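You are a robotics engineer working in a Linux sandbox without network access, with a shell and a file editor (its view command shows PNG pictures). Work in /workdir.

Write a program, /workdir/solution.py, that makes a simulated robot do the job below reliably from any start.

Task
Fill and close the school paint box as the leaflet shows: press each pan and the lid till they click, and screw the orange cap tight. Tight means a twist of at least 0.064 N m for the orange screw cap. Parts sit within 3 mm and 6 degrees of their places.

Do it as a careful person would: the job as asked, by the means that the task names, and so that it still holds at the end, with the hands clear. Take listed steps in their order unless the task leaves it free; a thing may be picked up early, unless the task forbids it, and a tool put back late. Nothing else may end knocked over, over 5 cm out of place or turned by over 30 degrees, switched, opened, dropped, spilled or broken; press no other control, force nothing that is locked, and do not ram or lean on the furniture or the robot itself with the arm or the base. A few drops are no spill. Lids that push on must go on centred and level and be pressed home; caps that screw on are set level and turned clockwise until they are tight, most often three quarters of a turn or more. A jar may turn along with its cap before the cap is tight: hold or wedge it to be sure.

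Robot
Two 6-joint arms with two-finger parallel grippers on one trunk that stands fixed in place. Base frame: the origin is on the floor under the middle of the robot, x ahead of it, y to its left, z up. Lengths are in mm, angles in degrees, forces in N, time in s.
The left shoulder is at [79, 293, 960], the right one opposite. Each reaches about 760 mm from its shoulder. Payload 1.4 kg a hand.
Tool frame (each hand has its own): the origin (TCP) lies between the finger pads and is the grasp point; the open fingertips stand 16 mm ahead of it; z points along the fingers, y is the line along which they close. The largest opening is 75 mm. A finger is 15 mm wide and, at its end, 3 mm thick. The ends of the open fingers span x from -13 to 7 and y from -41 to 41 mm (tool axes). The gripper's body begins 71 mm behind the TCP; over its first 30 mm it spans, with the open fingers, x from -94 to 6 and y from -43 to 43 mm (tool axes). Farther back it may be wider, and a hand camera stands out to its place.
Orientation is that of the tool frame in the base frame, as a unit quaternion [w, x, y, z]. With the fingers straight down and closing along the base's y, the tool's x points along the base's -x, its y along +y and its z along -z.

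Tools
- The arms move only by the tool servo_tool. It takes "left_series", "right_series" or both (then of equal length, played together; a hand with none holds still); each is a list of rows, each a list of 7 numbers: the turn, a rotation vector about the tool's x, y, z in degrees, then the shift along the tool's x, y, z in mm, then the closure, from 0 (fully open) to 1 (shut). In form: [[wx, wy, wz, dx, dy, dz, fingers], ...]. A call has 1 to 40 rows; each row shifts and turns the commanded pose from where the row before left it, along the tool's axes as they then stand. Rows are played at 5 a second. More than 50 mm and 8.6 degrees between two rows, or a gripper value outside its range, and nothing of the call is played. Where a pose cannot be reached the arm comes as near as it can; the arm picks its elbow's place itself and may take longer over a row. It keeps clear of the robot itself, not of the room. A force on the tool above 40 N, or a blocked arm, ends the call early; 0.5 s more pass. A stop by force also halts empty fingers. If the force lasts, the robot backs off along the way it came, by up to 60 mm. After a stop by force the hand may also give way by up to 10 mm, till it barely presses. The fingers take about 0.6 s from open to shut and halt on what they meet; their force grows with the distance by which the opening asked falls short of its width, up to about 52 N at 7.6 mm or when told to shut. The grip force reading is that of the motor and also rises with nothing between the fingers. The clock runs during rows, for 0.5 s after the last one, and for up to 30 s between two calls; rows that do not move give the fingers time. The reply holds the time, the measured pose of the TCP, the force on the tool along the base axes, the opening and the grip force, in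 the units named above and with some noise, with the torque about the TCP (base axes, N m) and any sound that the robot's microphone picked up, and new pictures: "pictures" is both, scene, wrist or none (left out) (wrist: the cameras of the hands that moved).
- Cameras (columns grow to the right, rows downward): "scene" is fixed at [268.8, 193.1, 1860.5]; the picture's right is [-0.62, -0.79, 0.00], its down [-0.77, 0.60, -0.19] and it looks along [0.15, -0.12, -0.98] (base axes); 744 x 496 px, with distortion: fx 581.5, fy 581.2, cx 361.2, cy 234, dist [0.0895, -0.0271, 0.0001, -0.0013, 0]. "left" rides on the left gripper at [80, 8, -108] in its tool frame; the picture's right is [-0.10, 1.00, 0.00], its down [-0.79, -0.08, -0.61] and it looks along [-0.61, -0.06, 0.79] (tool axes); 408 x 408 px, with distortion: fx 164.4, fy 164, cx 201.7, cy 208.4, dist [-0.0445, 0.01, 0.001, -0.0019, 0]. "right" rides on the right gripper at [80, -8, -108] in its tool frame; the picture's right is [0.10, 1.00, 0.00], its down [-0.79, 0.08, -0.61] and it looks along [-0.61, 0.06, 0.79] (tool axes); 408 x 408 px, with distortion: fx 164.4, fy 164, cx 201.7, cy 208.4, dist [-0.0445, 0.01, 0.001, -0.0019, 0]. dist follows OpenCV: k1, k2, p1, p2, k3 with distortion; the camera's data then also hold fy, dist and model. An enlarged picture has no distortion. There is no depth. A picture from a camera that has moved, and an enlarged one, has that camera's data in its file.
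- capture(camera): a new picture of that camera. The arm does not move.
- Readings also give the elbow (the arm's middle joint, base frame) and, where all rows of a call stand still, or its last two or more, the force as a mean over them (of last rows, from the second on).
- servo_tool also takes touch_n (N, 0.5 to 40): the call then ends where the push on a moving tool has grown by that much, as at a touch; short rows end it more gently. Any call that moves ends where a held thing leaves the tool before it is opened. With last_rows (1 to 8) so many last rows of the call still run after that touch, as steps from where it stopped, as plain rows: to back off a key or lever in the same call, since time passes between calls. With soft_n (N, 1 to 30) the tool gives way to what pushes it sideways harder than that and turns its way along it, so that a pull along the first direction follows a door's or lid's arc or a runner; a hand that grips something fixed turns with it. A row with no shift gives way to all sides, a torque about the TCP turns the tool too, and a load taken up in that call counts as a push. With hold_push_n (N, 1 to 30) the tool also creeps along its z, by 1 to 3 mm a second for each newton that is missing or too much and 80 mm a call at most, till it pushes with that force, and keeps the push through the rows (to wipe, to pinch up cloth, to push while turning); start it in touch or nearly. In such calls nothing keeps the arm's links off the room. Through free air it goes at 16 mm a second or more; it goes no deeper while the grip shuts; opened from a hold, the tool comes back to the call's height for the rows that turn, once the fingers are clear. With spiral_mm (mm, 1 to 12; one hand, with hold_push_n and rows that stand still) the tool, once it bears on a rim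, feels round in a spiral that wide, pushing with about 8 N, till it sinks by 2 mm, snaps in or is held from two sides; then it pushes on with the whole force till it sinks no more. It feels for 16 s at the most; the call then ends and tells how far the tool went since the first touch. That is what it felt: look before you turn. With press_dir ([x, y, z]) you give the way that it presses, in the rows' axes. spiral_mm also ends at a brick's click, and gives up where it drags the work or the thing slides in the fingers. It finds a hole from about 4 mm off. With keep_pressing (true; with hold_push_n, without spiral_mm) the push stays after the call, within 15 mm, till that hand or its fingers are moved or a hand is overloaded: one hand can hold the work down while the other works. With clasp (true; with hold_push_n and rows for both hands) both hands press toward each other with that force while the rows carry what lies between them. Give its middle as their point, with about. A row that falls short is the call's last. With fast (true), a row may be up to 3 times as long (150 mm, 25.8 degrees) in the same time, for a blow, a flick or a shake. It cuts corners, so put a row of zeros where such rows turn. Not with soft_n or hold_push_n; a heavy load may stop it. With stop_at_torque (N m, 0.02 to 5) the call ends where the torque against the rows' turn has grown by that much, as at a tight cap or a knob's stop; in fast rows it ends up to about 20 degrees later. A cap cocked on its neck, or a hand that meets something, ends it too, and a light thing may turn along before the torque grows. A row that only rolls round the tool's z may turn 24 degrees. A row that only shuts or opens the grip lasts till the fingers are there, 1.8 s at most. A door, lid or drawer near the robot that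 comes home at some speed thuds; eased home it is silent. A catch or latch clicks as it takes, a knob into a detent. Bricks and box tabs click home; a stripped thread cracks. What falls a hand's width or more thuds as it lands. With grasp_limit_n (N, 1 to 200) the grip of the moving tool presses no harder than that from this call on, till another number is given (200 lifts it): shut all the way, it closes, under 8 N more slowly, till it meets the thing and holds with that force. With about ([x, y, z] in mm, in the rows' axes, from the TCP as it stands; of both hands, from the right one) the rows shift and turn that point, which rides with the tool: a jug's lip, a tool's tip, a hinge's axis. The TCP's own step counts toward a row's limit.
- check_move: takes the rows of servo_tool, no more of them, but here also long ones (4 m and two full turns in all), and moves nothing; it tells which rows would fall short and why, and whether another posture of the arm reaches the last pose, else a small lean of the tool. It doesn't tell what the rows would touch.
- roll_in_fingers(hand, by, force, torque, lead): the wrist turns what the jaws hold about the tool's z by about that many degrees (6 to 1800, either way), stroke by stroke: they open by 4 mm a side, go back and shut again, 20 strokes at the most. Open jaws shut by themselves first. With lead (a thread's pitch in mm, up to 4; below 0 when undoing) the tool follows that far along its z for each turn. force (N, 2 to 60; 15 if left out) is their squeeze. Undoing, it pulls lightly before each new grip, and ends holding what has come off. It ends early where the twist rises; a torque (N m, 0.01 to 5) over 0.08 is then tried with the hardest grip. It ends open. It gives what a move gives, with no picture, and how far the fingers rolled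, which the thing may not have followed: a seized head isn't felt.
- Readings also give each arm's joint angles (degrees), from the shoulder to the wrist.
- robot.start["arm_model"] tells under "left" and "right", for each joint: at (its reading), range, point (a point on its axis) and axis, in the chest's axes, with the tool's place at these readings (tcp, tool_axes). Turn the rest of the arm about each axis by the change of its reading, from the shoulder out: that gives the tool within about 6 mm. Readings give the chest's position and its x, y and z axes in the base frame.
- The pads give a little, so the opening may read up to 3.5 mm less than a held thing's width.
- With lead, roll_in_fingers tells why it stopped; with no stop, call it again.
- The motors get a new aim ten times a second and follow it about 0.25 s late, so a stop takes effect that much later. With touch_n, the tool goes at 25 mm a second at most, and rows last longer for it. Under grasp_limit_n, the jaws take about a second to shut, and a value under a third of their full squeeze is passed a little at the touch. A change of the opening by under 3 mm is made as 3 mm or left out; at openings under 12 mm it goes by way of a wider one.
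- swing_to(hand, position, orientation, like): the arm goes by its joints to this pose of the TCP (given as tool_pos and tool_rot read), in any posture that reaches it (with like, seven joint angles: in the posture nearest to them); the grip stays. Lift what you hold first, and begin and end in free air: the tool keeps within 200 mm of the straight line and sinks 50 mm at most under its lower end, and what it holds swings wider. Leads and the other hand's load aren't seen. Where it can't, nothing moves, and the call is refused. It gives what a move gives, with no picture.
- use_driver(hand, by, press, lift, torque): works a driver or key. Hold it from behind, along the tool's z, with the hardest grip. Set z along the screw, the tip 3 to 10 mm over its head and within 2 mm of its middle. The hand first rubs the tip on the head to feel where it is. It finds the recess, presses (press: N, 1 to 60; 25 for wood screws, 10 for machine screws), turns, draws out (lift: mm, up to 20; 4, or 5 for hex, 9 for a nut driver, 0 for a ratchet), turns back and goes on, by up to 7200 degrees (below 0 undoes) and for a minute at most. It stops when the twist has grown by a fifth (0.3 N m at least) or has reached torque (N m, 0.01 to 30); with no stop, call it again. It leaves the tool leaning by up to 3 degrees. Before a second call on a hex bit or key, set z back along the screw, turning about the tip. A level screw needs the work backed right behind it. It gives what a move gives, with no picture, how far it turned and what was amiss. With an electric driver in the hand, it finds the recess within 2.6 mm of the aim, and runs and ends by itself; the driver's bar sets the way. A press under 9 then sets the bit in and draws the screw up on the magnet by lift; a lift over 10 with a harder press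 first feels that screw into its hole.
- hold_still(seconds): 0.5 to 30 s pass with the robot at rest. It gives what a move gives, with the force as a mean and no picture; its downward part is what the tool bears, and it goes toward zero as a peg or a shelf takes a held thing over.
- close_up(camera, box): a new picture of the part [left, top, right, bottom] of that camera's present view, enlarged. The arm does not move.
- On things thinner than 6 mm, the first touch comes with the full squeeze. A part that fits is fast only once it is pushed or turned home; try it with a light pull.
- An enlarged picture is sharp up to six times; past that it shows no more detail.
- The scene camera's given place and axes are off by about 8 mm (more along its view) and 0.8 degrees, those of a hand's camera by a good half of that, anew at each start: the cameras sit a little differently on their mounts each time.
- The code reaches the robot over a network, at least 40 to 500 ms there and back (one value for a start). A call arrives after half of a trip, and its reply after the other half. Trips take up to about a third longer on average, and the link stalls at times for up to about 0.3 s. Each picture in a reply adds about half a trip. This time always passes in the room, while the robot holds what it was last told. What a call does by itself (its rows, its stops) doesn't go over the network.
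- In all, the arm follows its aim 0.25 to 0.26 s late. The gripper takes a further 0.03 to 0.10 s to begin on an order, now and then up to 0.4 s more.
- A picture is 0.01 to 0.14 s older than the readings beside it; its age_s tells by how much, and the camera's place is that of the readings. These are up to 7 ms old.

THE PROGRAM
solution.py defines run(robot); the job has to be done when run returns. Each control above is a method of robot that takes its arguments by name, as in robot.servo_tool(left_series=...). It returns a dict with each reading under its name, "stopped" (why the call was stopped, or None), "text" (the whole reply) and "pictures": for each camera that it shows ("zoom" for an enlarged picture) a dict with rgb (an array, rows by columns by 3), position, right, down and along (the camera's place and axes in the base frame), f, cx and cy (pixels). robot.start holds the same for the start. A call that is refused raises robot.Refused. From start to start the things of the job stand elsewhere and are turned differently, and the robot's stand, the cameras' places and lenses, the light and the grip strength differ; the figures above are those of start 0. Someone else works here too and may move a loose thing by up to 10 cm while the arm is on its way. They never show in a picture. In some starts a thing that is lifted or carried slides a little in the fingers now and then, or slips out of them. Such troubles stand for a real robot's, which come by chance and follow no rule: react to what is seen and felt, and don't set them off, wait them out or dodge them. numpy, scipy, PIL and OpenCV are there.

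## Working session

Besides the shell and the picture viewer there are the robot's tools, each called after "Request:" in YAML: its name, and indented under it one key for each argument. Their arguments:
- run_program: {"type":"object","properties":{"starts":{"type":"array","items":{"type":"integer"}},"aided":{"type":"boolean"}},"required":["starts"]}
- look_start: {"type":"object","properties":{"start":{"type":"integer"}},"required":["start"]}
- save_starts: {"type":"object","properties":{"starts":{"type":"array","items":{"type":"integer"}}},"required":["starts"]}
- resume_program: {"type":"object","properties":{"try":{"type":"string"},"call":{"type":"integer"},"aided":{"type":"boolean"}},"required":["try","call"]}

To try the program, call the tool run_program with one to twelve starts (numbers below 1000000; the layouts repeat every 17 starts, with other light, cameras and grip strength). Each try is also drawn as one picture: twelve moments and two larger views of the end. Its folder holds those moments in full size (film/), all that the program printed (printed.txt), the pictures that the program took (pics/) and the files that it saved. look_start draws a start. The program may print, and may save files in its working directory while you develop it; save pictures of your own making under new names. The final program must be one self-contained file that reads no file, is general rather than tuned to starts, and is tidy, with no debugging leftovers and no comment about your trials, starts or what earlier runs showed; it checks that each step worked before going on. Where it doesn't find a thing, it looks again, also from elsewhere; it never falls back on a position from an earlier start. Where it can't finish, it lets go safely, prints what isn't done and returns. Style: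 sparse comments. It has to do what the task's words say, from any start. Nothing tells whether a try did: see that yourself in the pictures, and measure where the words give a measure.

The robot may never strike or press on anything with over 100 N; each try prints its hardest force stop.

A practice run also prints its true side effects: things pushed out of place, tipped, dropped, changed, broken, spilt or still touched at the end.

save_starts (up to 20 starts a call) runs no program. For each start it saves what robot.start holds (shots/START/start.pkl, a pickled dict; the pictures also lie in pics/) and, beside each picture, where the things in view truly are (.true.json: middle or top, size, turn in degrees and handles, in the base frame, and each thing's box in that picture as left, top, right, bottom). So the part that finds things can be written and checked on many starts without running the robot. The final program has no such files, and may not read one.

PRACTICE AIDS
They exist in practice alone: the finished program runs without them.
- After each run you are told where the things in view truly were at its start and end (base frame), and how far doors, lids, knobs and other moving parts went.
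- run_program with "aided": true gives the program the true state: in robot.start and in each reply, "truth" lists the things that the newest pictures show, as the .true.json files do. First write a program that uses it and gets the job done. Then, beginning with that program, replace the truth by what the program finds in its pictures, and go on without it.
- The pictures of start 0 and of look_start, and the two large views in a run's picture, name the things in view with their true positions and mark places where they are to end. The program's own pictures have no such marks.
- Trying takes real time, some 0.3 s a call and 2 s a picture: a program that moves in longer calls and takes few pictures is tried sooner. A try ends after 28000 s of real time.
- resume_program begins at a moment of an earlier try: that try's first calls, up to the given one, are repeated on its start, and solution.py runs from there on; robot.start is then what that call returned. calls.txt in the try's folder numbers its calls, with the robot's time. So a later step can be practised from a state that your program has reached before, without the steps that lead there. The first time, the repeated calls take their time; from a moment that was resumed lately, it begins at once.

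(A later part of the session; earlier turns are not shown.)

```bash
cd /workdir && wc -l src/*.py && cat src/00_head.py src/10_geom.py src/15_calib.py src/20_view.py src/25_hand.py src/30_box.py
```

```text
    28 src/00_head.py
   133 src/10_geom.py
   101 src/15_calib.py
   167 src/20_view.py
    40 src/25_hand.py
    61 src/30_box.py
    58 src/35_terrain.py
   216 src/40_shapes.py
   141 src/45_search.py
   147 src/46_spot.py
   251 src/50_arm.py
    96 src/55_grasp.py
    16 src/57_steps.py
   100 src/58_plan.py
   278 src/60_bench.py
   357 src/70_job.py
  2190 total
"""Fill and close the school paint box.

All work is done in the box's frame: the origin lies under the middle of the box on the
board, x points away from the robot, y to its left. Poses are 4 x 4 matrices, in mm.
"""
import collections
import contextlib
import functools
import itertools

import cv2
import numpy as np
from scipy import ndimage
from scipy.optimize import linear_sum_assignment
from scipy.spatial.transform import Rotation

X, Y, Z = np.eye(3)
DEG = np.pi / 180
HANDS = ("left", "right")
SIDE = {"left": 1, "right": -1}


class Failure(Exception):
    """The job cannot be carried on."""


class Setback(Exception):
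    """A step went wrong, but can be tried again."""


# ---------------------------------------------------------------- geometry

def unit(v):
    v = np.asarray(v, float)
    return v / np.maximum(np.linalg.norm(v, axis=-1, keepdims=True), 1e-12)


def pose(rot=None, pos=(0, 0, 0)):
    rot, pos = np.eye(3) if rot is None else np.asarray(rot), np.asarray(pos, float)
    out = np.zeros(np.broadcast_shapes(rot.shape[:-2], pos.shape[:-1]) + (4, 4))
    out[..., :3, :3], out[..., :3, 3], out[..., 3, 3] = rot, pos, 1
    return out


def rot(axis, angle):
    """Rotation matrices about one axis, by angles in radians."""
    k = np.cross(np.eye(3), unit(axis))
    a = np.asarray(angle, float)[..., None, None]
    return np.eye(3) + np.sin(a) * k + (1 - np.cos(a)) * (k @ k)


def exp(vec):
    return cv2.Rodrigues(np.asarray(vec, float))[0]


def log(mat):
    return Rotation.from_matrix(mat[..., :3, :3]).as_rotvec()


def inv(t):
    r = np.swapaxes(t[..., :3, :3], -1, -2)
    return pose(r, -(r @ t[..., :3, 3:])[..., 0])


def apply(t, pts):
    return np.asarray(pts, float) @ np.swapaxes(t[..., :3, :3], -1, -2) + t[..., None, :3, 3]


def moved(t, step):
    """The pose shifted by step[:3] and turned about its own origin by step[3:], in outer axes."""
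    step = np.r_[step, np.zeros(6 - len(step))]
    return pose(exp(step[3:]) @ t[:3, :3], t[:3, 3] + step[:3])


def raised(t, height):
    return moved(t, height * Z)


def gap(a, b):
    """The step that moves pose a to pose b."""
    turn = b[..., :3, :3] @ np.swapaxes(a[..., :3, :3], -1, -2)
    return np.concatenate([b[..., :3, 3] - a[..., :3, 3], log(turn)], -1)


def norm(v):
    return np.linalg.norm(v, axis=-1)


def sigmas(mm, degrees):
    return np.r_[np.broadcast_to(mm, 3), np.broadcast_to(degrees, 3) * DEG]


def corners(lo, hi):
    return np.array(list(itertools.product(*zip(lo, hi))), float)


# ---------------------------------------------------------------- arm kinematics

DOWN = np.diag([-1.0, 1.0, -1.0])
UPPER_ARM, FOREARM, ELBOW_BEND, WRIST = 264.0, np.hypot(245, 60), np.arctan2(60, 245), 74.0
FULL_STRETCH = UPPER_ARM + FOREARM + 1
TOOL_OFFSET = np.array([44.0, 0, 166.3])


def arm_root(hand):
    return np.array([60.0, 300.0 * SIDE[hand], 960.0])


def facing(yaw, tilt):
    """Fingers down, then leaned forward by tilt and turned by yaw (degrees)."""
    return rot(Z, np.multiply(yaw, DEG)) @ rot(Y, np.multiply(tilt, -DEG)) @ DOWN


def chain(hand, q, give=0.0):
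    """Tool pose in the base frame, with each joint's axis and a point on it.

    Near full stretch the wrist falls short of what the joints say, the more so the greater give is.
    """
    q = np.moveaxis(np.asarray(q, float), -1, 0)
    spin = rot(Z, q[0])
    out, across = spin[..., 0], spin[..., 1]

    def link(length, from_up):
        return length * (np.sin(from_up)[..., None] * out + np.cos(from_up)[..., None] * Z)

    shoulder = arm_root(hand) + 20 * out
    elbow = shoulder + link(UPPER_ARM, q[1])
    span = elbow + link(FOREARM, q[1] + q[2] - ELBOW_BEND) - shoulder
    wrist = shoulder + span - unit(span) * give ** 2 / 4 / (FULL_STRETCH - norm(span))[..., None]
    centre = wrist + link(WRIST, q[1] + q[2] + q[3])
    pitched = spin @ rot(Y, q[1] + q[2] + q[3] - np.pi)
    turn = pitched @ rot(X, q[4]) @ DOWN @ rot(Z, q[5])
    axes = np.stack([Z + 0 * out, across, across, across, pitched[..., 0], turn[..., 2]], -2)
    points = np.stack([shoulder - 20 * out, shoulder, elbow, wrist, centre, centre], -2)
    return pose(turn, centre + turn @ TOOL_OFFSET), axes, points


def jacobian(hand, q):
    tool, axes, points = chain(hand, q)
    lever = np.cross(axes, tool[..., None, :3, 3] - points)
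    return np.swapaxes(np.concatenate([lever, axes], -1), -1, -2)


def joints(hand, tool, give=0.0):
    """Joint angles for tool poses in the base frame, and how far the arm is stretched."""
    turn = tool[..., :3, :3]
    w = tool[..., :3, 3] - turn @ TOOL_OFFSET - arm_root(hand)
    spin = np.arctan2(w[..., 1], w[..., 0])
    local = rot(Z, -spin) @ turn
    pitch = np.arctan2(local[..., 0, 2], -local[..., 2, 2])
    sway = np.arcsin(np.clip(local[..., 1, 2], -1, 1))
    ahead = np.cos(pitch)[..., None] * local[..., 0, :] + np.sin(pitch)[..., None] * local[..., 2, :]
    roll = np.arctan2(ahead[..., 1], -ahead[..., 0])
    r = np.hypot(w[..., 0], w[..., 1]) - 20 - WRIST * np.sin(pitch)
    h = w[..., 2] + WRIST * np.cos(pitch)
    spare = FULL_STRETCH - np.hypot(r, h)
    stretch = FULL_STRETCH - (spare + np.sign(spare) * np.sqrt(np.maximum(spare ** 2 - give ** 2, 0))) / 2
    bend = np.arccos(np.clip((stretch ** 2 - UPPER_ARM ** 2 - FOREARM ** 2) / (2 * UPPER_ARM * FOREARM), -1, 1))
    lift = np.arctan2(r, h) - np.arctan2(FOREARM * np.sin(bend), UPPER_ARM + FOREARM * np.cos(bend))
    elbow = bend + ELBOW_BEND
    return np.stack([spin, lift, elbow, np.pi - lift - elbow - pitch, sway, roll], -1), stretch


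# ---------------------------------------------------------------- self-calibration

class Calibration:
    """Where an arm's tool and camera truly are in the box's frame, learnt from what the camera sees.

    The unknowns are the box's pose, the joints' offsets, their sag and the camera's seat.
    For fine work in one posture, a patch takes up what they leave unexplained.
    """

    SPREAD = np.r_[sigmas((30, 30, 15), (0.3, 0.3, 2)), np.multiply((0.4, 0.5, 0.5, 3, 3, 3), DEG),
                   np.multiply((0, 0.05, 0.05, 0.1, 0.1, 0), DEG / 100) + 1e-9, sigmas(4, 0.6)]
    DROOP = np.multiply((0, -0.45, 0.5, 0, 0, 0), DEG)
    SAG = np.multiply((0, 0.17, -0.1, 0.52, 0.61, 0), DEG / 100)
    LEAN = np.multiply((0, 0, 0, 0, 0.6, 0), DEG)
    PLAY = sigmas(0.8, 0.13)

    def __init__(self, hand, box, seat):
        self.hand, self.box, self.seat = hand, box, seat
        self.values, self.spread = np.zeros(24), np.diag(self.SPREAD ** 2)
        self.sightings, self.seat_info = [], np.zeros((6, 6))
        self.seat_sum, self.patch = np.zeros(6), np.eye(4)

    def slack(self, q, values):
        tool, axes, points = chain(self.hand, q)
        weight = apply(tool, [[-40.0, 0, -100]])
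        lever = (np.cross(weight - points, -Z) * axes).sum(-1)
        return self.DROOP + values[6:12] + (self.SAG + values[12:18]) * lever

    @staticmethod
    def give(values):
        return 3.5 * abs(values[9]) / DEG

    def base(self, values):
        return self.patch @ inv(moved(self.box, self.LEAN + values[:6]))

    def tool(self, q, values=None):
        values = self.values if values is None else values
        return self.base(values) @ chain(self.hand, q + self.slack(q, values), self.give(values))[0]

    def mount(self, values=None):
        return moved(self.seat, (self.values if values is None else values)[18:])

    def camera(self, q, values=None):
        return self.tool(q, values) @ self.mount(values)

    def joints(self, tool):
        """The joint readings at which the tool truly has this pose, and how much farther the arm may stretch."""
        give = self.give(self.values)
        q, stretch = joints(self.hand, inv(self.base(self.values)) @ tool, give)
        return q - self.slack(q, self.values), FULL_STRETCH - max(12, 0.8 * give) - stretch

    def slopes(self, q):
        here = self.camera(q)
        return np.stack([gap(here, self.camera(q, self.values + 1e-5 * e)) / 1e-5 for e in np.eye(24)], -1)

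    def doubt(self, q):
        """Covariance of the camera's pose at these joint readings."""
        slopes = self.slopes(q)
        return slopes @ self.spread @ slopes.T + np.diag(self.PLAY ** 2)

    def pin(self, q, camera):
        patch = camera @ inv(self.camera(q)) @ self.patch
        self.patch = pose(exp(log(patch)), patch[:3, 3])

    def unpin(self):
        self.patch = np.eye(4)

    def add_camera(self, q, camera, info):
        self.sightings.append((q, camera, np.linalg.solve(np.eye(6) + info * self.PLAY ** 2, info)))
        self.solve()

    def add_mount(self, mount, info):
        self.seat_info = self.seat_info + info
        self.seat_sum = self.seat_sum + info @ gap(self.seat, mount)
        self.solve()

    def solve(self):
        self.unpin()
        for _ in range(2 if len(self.sightings) < 8 else 1):
            info, pull = np.diag(self.SPREAD ** -2.0), -self.values / self.SPREAD ** 2
            info[18:, 18:] += self.seat_info
            pull[18:] += self.seat_sum - self.seat_info @ self.values[18:]
            if self.sightings:
                q, seen, trust = map(np.array, zip(*self.sightings))
                slopes, miss = self.slopes(q), gap(self.camera(q), seen)
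                if len(q) > 4:
                    trust = trust / (1 + np.einsum("ni,nij,nj->n", miss, trust, miss) / 30)[:, None, None]
                info += np.einsum("nia,nij,njb->ab", slopes, trust, slopes, optimize=True)
                pull += np.einsum("nia,nij,nj->a", slopes, trust, miss)
            scale = np.outer(self.SPREAD, self.SPREAD)
            self.spread = np.linalg.inv(info * scale) * scale
            self.values = self.values + self.spread @ pull


def carry_over(frm, to):
    """Turns a small step of a rigid thing, given at one point, into its step at another point."""
    out = np.eye(6)
    out[:3, 3:] = np.cross(np.eye(3), to - frm).T
    return out


# ---------------------------------------------------------------- pictures and edge fitting

class View:
    """An undistorted picture, the pose of its camera in a frame, and what is known to block the sight."""

    def __init__(self, pic, cam):
        self.rgb = cv2.GaussianBlur(pic["rgb"].astype(np.float32), (0, 0), 0.8)
        vivid = np.clip(2 * (self.rgb[..., :2].max(-1) - self.rgb[..., 2]), 0, np.ptp(self.rgb, axis=-1))
        self.layers = np.dstack([self.rgb, vivid])
        self.f, self.centre = pic["f"], np.array([pic["cx"], pic["cy"]]) - 0.5
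        self.cam, self.frame = cam, np.eye(4)
        self.clear = np.zeros(self.rgb.shape[:2], np.float32)
        self.clear[2:-2, 2:-2] = 1
        self.grain = max(0.4, 1.1 * float(np.median(abs(self.rgb[2::3, ::3] - self.rgb[:-2:3, ::3]))))

    @property
    def eye(self):
        return self.cam[:3, 3]

    def pixels(self, pts):
        local = (np.asarray(pts, float) - self.eye) @ self.cam[:3, :3]
        depth = np.maximum(local[..., 2], 1.0)
        return local[..., :2] / depth[..., None] * self.f + self.centre, depth

    def rays(self, uv):
        flat = (np.asarray(uv, float) - self.centre) / self.f
        return unit(np.concatenate([flat, np.ones_like(flat[..., :1])], -1) @ self.cam[:3, :3].T)

    def on_plane(self, uv, height):
        rays = self.rays(uv)
        return self.eye + rays * (height - self.eye[2]) / rays[..., 2:]

    @staticmethod
    def sample(image, uv):
        grid = np.clip(uv, -9, 9999).astype(np.float32).reshape(len(uv), -1, 2)
        return cv2.remap(image, grid, None, cv2.INTER_LINEAR).reshape(uv.shape[:-1] + image.shape[2:])

    def block(self, pts, margin):
        """Marks the convex hull of the points as hiding what lies behind it."""
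        uv, depth = self.pixels(pts)
        hull = cv2.convexHull(np.clip(uv, -5000, 5000).round().astype(np.int32))
        cv2.fillConvexPoly(self.clear, hull, 0)
        cv2.polylines(self.clear, [hull], True, 0, int(min(2 * margin * self.f / depth.mean(), 60)) + 1)

    def block_fingers(self, tool, opening, margin=1.0):
        for finger in apply(tool, finger_sections(opening)):
            for a, b in zip(finger, finger[1:]):
                self.block(np.r_[a, b], margin)
        self.block(apply(tool, corners((-100, -50, -120), (8, 50, -55))), margin)


class Edges:
    """Points on a model's edges, each with the edge's direction and the side that faces outward.

    sign tells what the inner side looks like: 1 brighter, -1 darker, 2 bluer, 3 more vivid, 0 just different.
    blur is how far (mm) the step may lie from the point.
    """

    TINTS = np.array([[0, 0, 0, 0], [1, 1, 1, 0], [-4.5, 0.9, 3.3, 0], [0, 0, 0, 3], [-1, -1, -1, 0]]) / 3
    FIELDS = ("points", "along", "out", "sign", "blur")

    def __init__(self, points, along, out, sign=0, blur=0.12):
        self.points = np.asarray(points, float).reshape(-1, 3)
        self.along, self.out = (np.broadcast_to(v, self.points.shape) for v in (along, out))
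        self.sign, self.blur = (np.broadcast_to(v, len(self.points)) for v in (sign, blur))

    def __len__(self):
        return len(self.points)

    def __getitem__(self, keep):
        return Edges(*(getattr(self, k)[keep] for k in self.FIELDS))

    def placed(self, t):
        return Edges(apply(t, self.points), self.along @ t[:3, :3].T, self.out @ t[:3, :3].T, self.sign, self.blur)

    @staticmethod
    def join(parts):
        return Edges(*(np.concatenate([getattr(p, k) for p in parts]) for k in Edges.FIELDS))

    @staticmethod
    def line(a, b, out, sign=0, step=3.0):
        a, b = np.asarray(a, float), np.asarray(b, float)
        n = max(1, round(float(norm(b - a)) / step))
        return Edges(a + np.outer((np.arange(n) + 0.5) / n, b - a), unit(b - a), out, sign)

    @staticmethod
    def rectangle(centre, size, sign=0, step=3.0, trim=1.0):
        sides = [(s * d * size[i] / 2, e * (size[1 - i] / 2 - trim), s * d)
                 for i, (d, e) in enumerate(((X, Y), (Y, X))) for s in (-1, 1)]
        return Edges.join([Edges.line(centre + mid - half, centre + mid + half, out, sign, step)
                           for mid, half, out in sides])


def find_steps(view, edges, reach):
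    """Looks across each edge for the best step in the picture, within reach (mm).

    Returns the edges in sight, their normals in the picture, the steps' pixels and their strength.
    """
    uv, depth = view.pixels(edges.points)
    keep = (view.sample(view.clear, uv) > 0.99) & (depth > 20) if len(edges) else np.zeros(0, bool)
    edges, uv, depth = edges[keep], uv[keep], depth[keep]
    if not len(edges):
        return edges, uv, uv, depth
    run = view.pixels(edges.points + 0.1 * edges.along)[0] - uv
    normal = unit(run) @ [[0, 1], [-1, 0]]
    normal *= np.sign(((view.pixels(edges.points + 0.1 * edges.out)[0] - uv) * normal).sum(1))[:, None]
    pitch = np.maximum(reach * view.f / depth, 2.5) / 12
    spots = uv[:, None] + (pitch[:, None] * np.arange(-12, 13))[..., None] * normal[:, None]
    half = np.maximum(pitch, 1.0)[:, None, None] * normal[:, None]
    slope = sum(view.sample(view.layers, spots + k * run[:, None] - half) -
                view.sample(view.layers, spots + k * run[:, None] + half) for k in (-7, 0, 7)) / 3
    sign = edges.sign.astype(int)[:, None]
    strength = np.where(sign == 0, norm(slope[..., :3]) / 1.5, (slope * Edges.TINTS[sign]).sum(-1))
    strength *= np.minimum(view.sample(view.clear, spots - 2 * half), view.sample(view.clear, spots + 2 * half)) > 0.99
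    peak = (strength[:, 1:-1] >= strength[:, :-2]) & (strength[:, 1:-1] > strength[:, 2:])
    best = np.argmax(peak * strength[:, 1:-1] * np.exp(-np.linspace(-1, 1, 23) ** 2), 1) + 1
    rows = np.arange(len(best))
    a, b, c = (strength[rows, best + k] for k in (-1, 0, 1))
    offset = best - 12 + np.clip(0.5 * (c - a) / np.maximum(2 * b - a - c, 1e-6), -0.5, 0.5)
    return edges, normal, uv + (offset * pitch)[:, None] * normal, np.maximum(b, 0) * peak[rows, best - 1]


class Fit:
    """A model's pose found from its edges in some views, held near a prior pose.

    model(view, pose) gives the edges in sight, in the model's own frame. Each view may be off
    sideways by about slack. info is the pictures' information matrix, support the number of edge
    points that were found where the pose puts them, and share their part of all points in sight.
    """

    def __init__(self, model, views, start, spread, reaches, prior=None, slack=1e-3, shifts=None):
        self.pose, self.shifts = start, np.zeros((len(views), 2)) if shifts is None else shifts
        prior = start if prior is None else prior
        hold = np.eye(6 + self.shifts.size) / slack ** 2
        hold[:6, :6] = np.diag(spread ** -2.0) if np.ndim(spread) == 1 else np.linalg.inv(spread)
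        for reach in reaches:
            found = [find_steps(v, model(v, self.pose).placed(self.seen_by(v, k)), reach) for k, v in enumerate(views)]
            local = [apply(inv(self.seen_by(v, k)), found[k][0].points) for k, v in enumerate(views)]
            trust = np.concatenate([f[3] ** 2 / (f[3] ** 2 + (3.5 * v.grain) ** 2) for f, v in zip(found, views)])
            for tolerance in (0.6 * reach, 0.3 * reach):
                parts = [self.linearise(v, k, local[k], found[k]) for k, v in enumerate(views)]
                miss, slopes, noise = (np.concatenate(x) for x in zip(*parts))
                weight = trust / (1 + (miss / np.maximum(tolerance, noise)) ** 2) ** 2 / noise ** 2 / 8
                info = slopes.T * weight @ slopes
                pull = slopes.T @ (weight * miss) + hold @ np.r_[gap(self.pose, prior), -self.shifts.ravel()]
                step = np.linalg.solve(info + hold, pull)
                self.pose, self.shifts = moved(self.pose, step[:6]), self.shifts + step[6:].reshape(-1, 2)
        self.info, self.spread = info[:6, :6], np.linalg.inv(info + hold)[:6, :6]
        self.support = float((trust / (1 + ((miss - slopes @ step) / (2 * noise)) ** 4)).sum())
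        self.count = len(trust)
        self.share, self.merit = self.support / max(self.count, 1), self.support - 0.4 * self.count

    def seen_by(self, view, k):
        return pose(self.pose[:3, :3], self.pose[:3, 3] + view.cam[:3, :2] @ self.shifts[k])

    def linearise(self, view, k, local, found):
        edges, normal, target, _ = found
        place = self.seen_by(view, k)
        points = apply(place, local)
        uv, depth = view.pixels(points)
        push = np.c_[normal, -((uv - view.centre) * normal).sum(1) / view.f] @ view.cam[:3, :3].T
        slopes = np.c_[push, np.cross(points - place[:3, 3], push), np.zeros((len(uv), self.shifts.size))]
        slopes[:, 6 + 2 * k:8 + 2 * k] = normal
        scale = depth / view.f
        return ((target - uv) * normal).sum(1) * scale, slopes, np.hypot(edges.blur, 0.5 * scale)


# ---------------------------------------------------------------- the gripper's shape

OPEN, TIP = 75.0, 16.0
# Cross-sections of a finger in tool axes: z, least x, greatest x, thickness.
FINGER = np.array([[16, -4.3, 5, 3.3], [9, -11.1, 5.5, 4.3], [2, -17.1, 6, 5.1], [-8, -23.8, 6.7, 6.3],
                   [-22, -32.2, 7.5, 9], [-35, -60, 8, 14], [-57, -96, 8, 21]])


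def finger_sections(opening):
    """Corner points of both fingers: side, section, corner, xyz."""
    return np.array([[corners((x0, side * opening / 2, z), (x1, side * (opening / 2 + thick), z))[::2]
                      for z, x0, x1, thick in FINGER] for side in (-1, 1)])


def finger_outline(opening):
    """The open fingers' outline as their own camera sees it."""
    lines = []
    for side, finger in zip((-1, 1), finger_sections(opening)):
        back, front = finger[:5, 0], finger[:4, 3]
        lines += [Edges.line(a, b, Z - X, -1, 2.5) for a, b in zip(back, back[1:])]
        lines += [Edges.line(a, b, side * Y, -1, 1.5) for a, b in zip(front, front[1:])]
        lines += [Edges.line(finger[0, 2], finger[0, 0], Z, -1, 1.8), Edges.line(finger[0, 2], finger[0, 3], Z, -1, 1)]
    return Edges.join(lines)


def hand_points(opening):
    """Points all over the side of the hand that comes near things: fingers, body, camera and wrist."""
    sections = finger_sections(opening)
    levels = np.r_[16:2:-3.5, 2:-22:-6, -22:-58:-11.6]
    shares = np.interp(-levels, -FINGER[:, 0], np.arange(len(FINGER)))
    low, part = np.minimum(shares.astype(int), len(FINGER) - 2), shares[:, None, None]
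    rings = sections[:, low] * (1 - part + low[:, None, None]) + sections[:, low + 1] * (part - low[:, None, None])
    flanks = (rings[:, :, :2] + rings[:, :, 2:]) / 2
    body = list(itertools.product((-96, -70, -44, -18, 8), (-46, -28, -9, 9, 28, 46), (-66,)))
    body += list(itertools.product((-96, -44, 8), (-46, 46), (-105, -165)))
    camera = list(itertools.product((30, 55, 78, 101), (-20, -7, 7, 20), (-99,)))
    camera += list(itertools.product((101,), (-20, 0, 20), (-124,)))
    return np.r_[rings.reshape(-1, 3), flanks.reshape(-1, 3), body, camera]


# ---------------------------------------------------------------- the box

PAN_ROWS, PAN_COLUMNS = (42.0, -14.0), 96.0 - 28 * np.arange(6)
PAN_SLOT = (33.0, 23.0)
FRAMES = {"well": ((39.0, -88.0, 13.1), (35.2, 35.2)),
          "dabber": ((-9.0, -88.0, 10.0), (28.0, 38.0)),
          "eraser": ((-51.0, -88.0, 9.0), (20.0, 42.0))}
BRUSH_LINE = -53.0
POSTS = [((BRUSH_LINE, y, 20.0), (16.0, 3.0)) for y in (107.5, -51.5)] + \
        [((BRUSH_LINE + side * 6.5, y, 19.0), (3.0, 6.0)) for y in (58.0, -2.0) for side in (-1, 1)]


def box_tops():
    """The top faces of the white frames, as (centre, size, 1 for a face or -1 for a hole in it)."""
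    tops = [((x, 26.0, 10.0), (39.0, 173.0), 1) for x in PAN_ROWS]
    tops += [((x, y, 10.0), PAN_SLOT, -1) for x in PAN_ROWS for y in PAN_COLUMNS]
    for centre, size in FRAMES.values():
        tops += [(centre, np.add(size, 4), 1), (centre, size, -1)]
    return [(np.array(c), np.array(s), k) for c, s, k in tops + [(c, s, 1) for c, s in POSTS]]


BOX_EDGES = Edges.join([Edges.rectangle(c, s, k, 4.0, 0.5) for c, s, k in box_tops()])
BOX_HALF = np.array([75.0, 120.0])


def over_box(point, margin=0.0):
    return bool((abs(point[:2]) < BOX_HALF + margin).all())


def grid(low, high, height, cell):
    xs, ys = np.meshgrid(np.arange(low[0], high[0], cell), np.arange(low[1], high[1], cell), indexing="ij")
    return np.stack([xs, ys, np.full(xs.shape, height)], -1)


def top_view(view, points):
    """The picture's colours at a grid of points, and where these are in sight."""
    uv, depth = view.pixels(points)
    return view.sample(view.rgb, uv), (view.sample(view.clear, uv) > 0.99) & (depth > 20)


def box_guesses(view, reach, cell):
    """Likely poses of the box within reach of where it is thought to be, by its blue and white pattern."""
    half = BOX_HALF + 15
    rgb, seen = top_view(view, grid(-half - reach, half + reach, 9, cell))
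    if not seen.any():
        return []
    blue = np.clip((rgb[..., 2] - rgb[..., 0]) / (rgb[..., 2] + rgb[..., 0] + 8), 0, 0.5)
    blue = cv2.GaussianBlur(((blue - blue[seen].mean()) * seen).astype(np.float32), (0, 0), 1)
    guesses = []
    for yaw, scale in itertools.product(np.arange(-9, 10, 3) * DEG, (0.93, 1, 1.07)):
        spots = (grid(-half, half, 0, cell) @ rot(Z, yaw))[..., :2] / scale
        pattern = (abs(spots) < BOX_HALF).all(-1).astype(np.float32)
        for centre, size, kind in box_tops():
            pattern[(abs(spots - centre[:2]) < size / 2 + kind).all(-1)] = kind < 0
        pattern = cv2.GaussianBlur(pattern, (0, 0), 2 / cell) - 0.6 * cv2.GaussianBlur(pattern, (0, 0), 12 / cell)
        match = cv2.matchTemplate(blue, (pattern - pattern.mean()) / pattern.std(), cv2.TM_CCORR)
        spot = np.r_[np.multiply(np.unravel_index(match.argmax(), match.shape), cell) - reach, 0]
        guesses.append((match.max(), pose(rot(Z, yaw), view.eye + (spot - view.eye) / scale)))
    return [guess for _, guess in sorted(guesses, key=lambda g: -g[0])[:5]]
```

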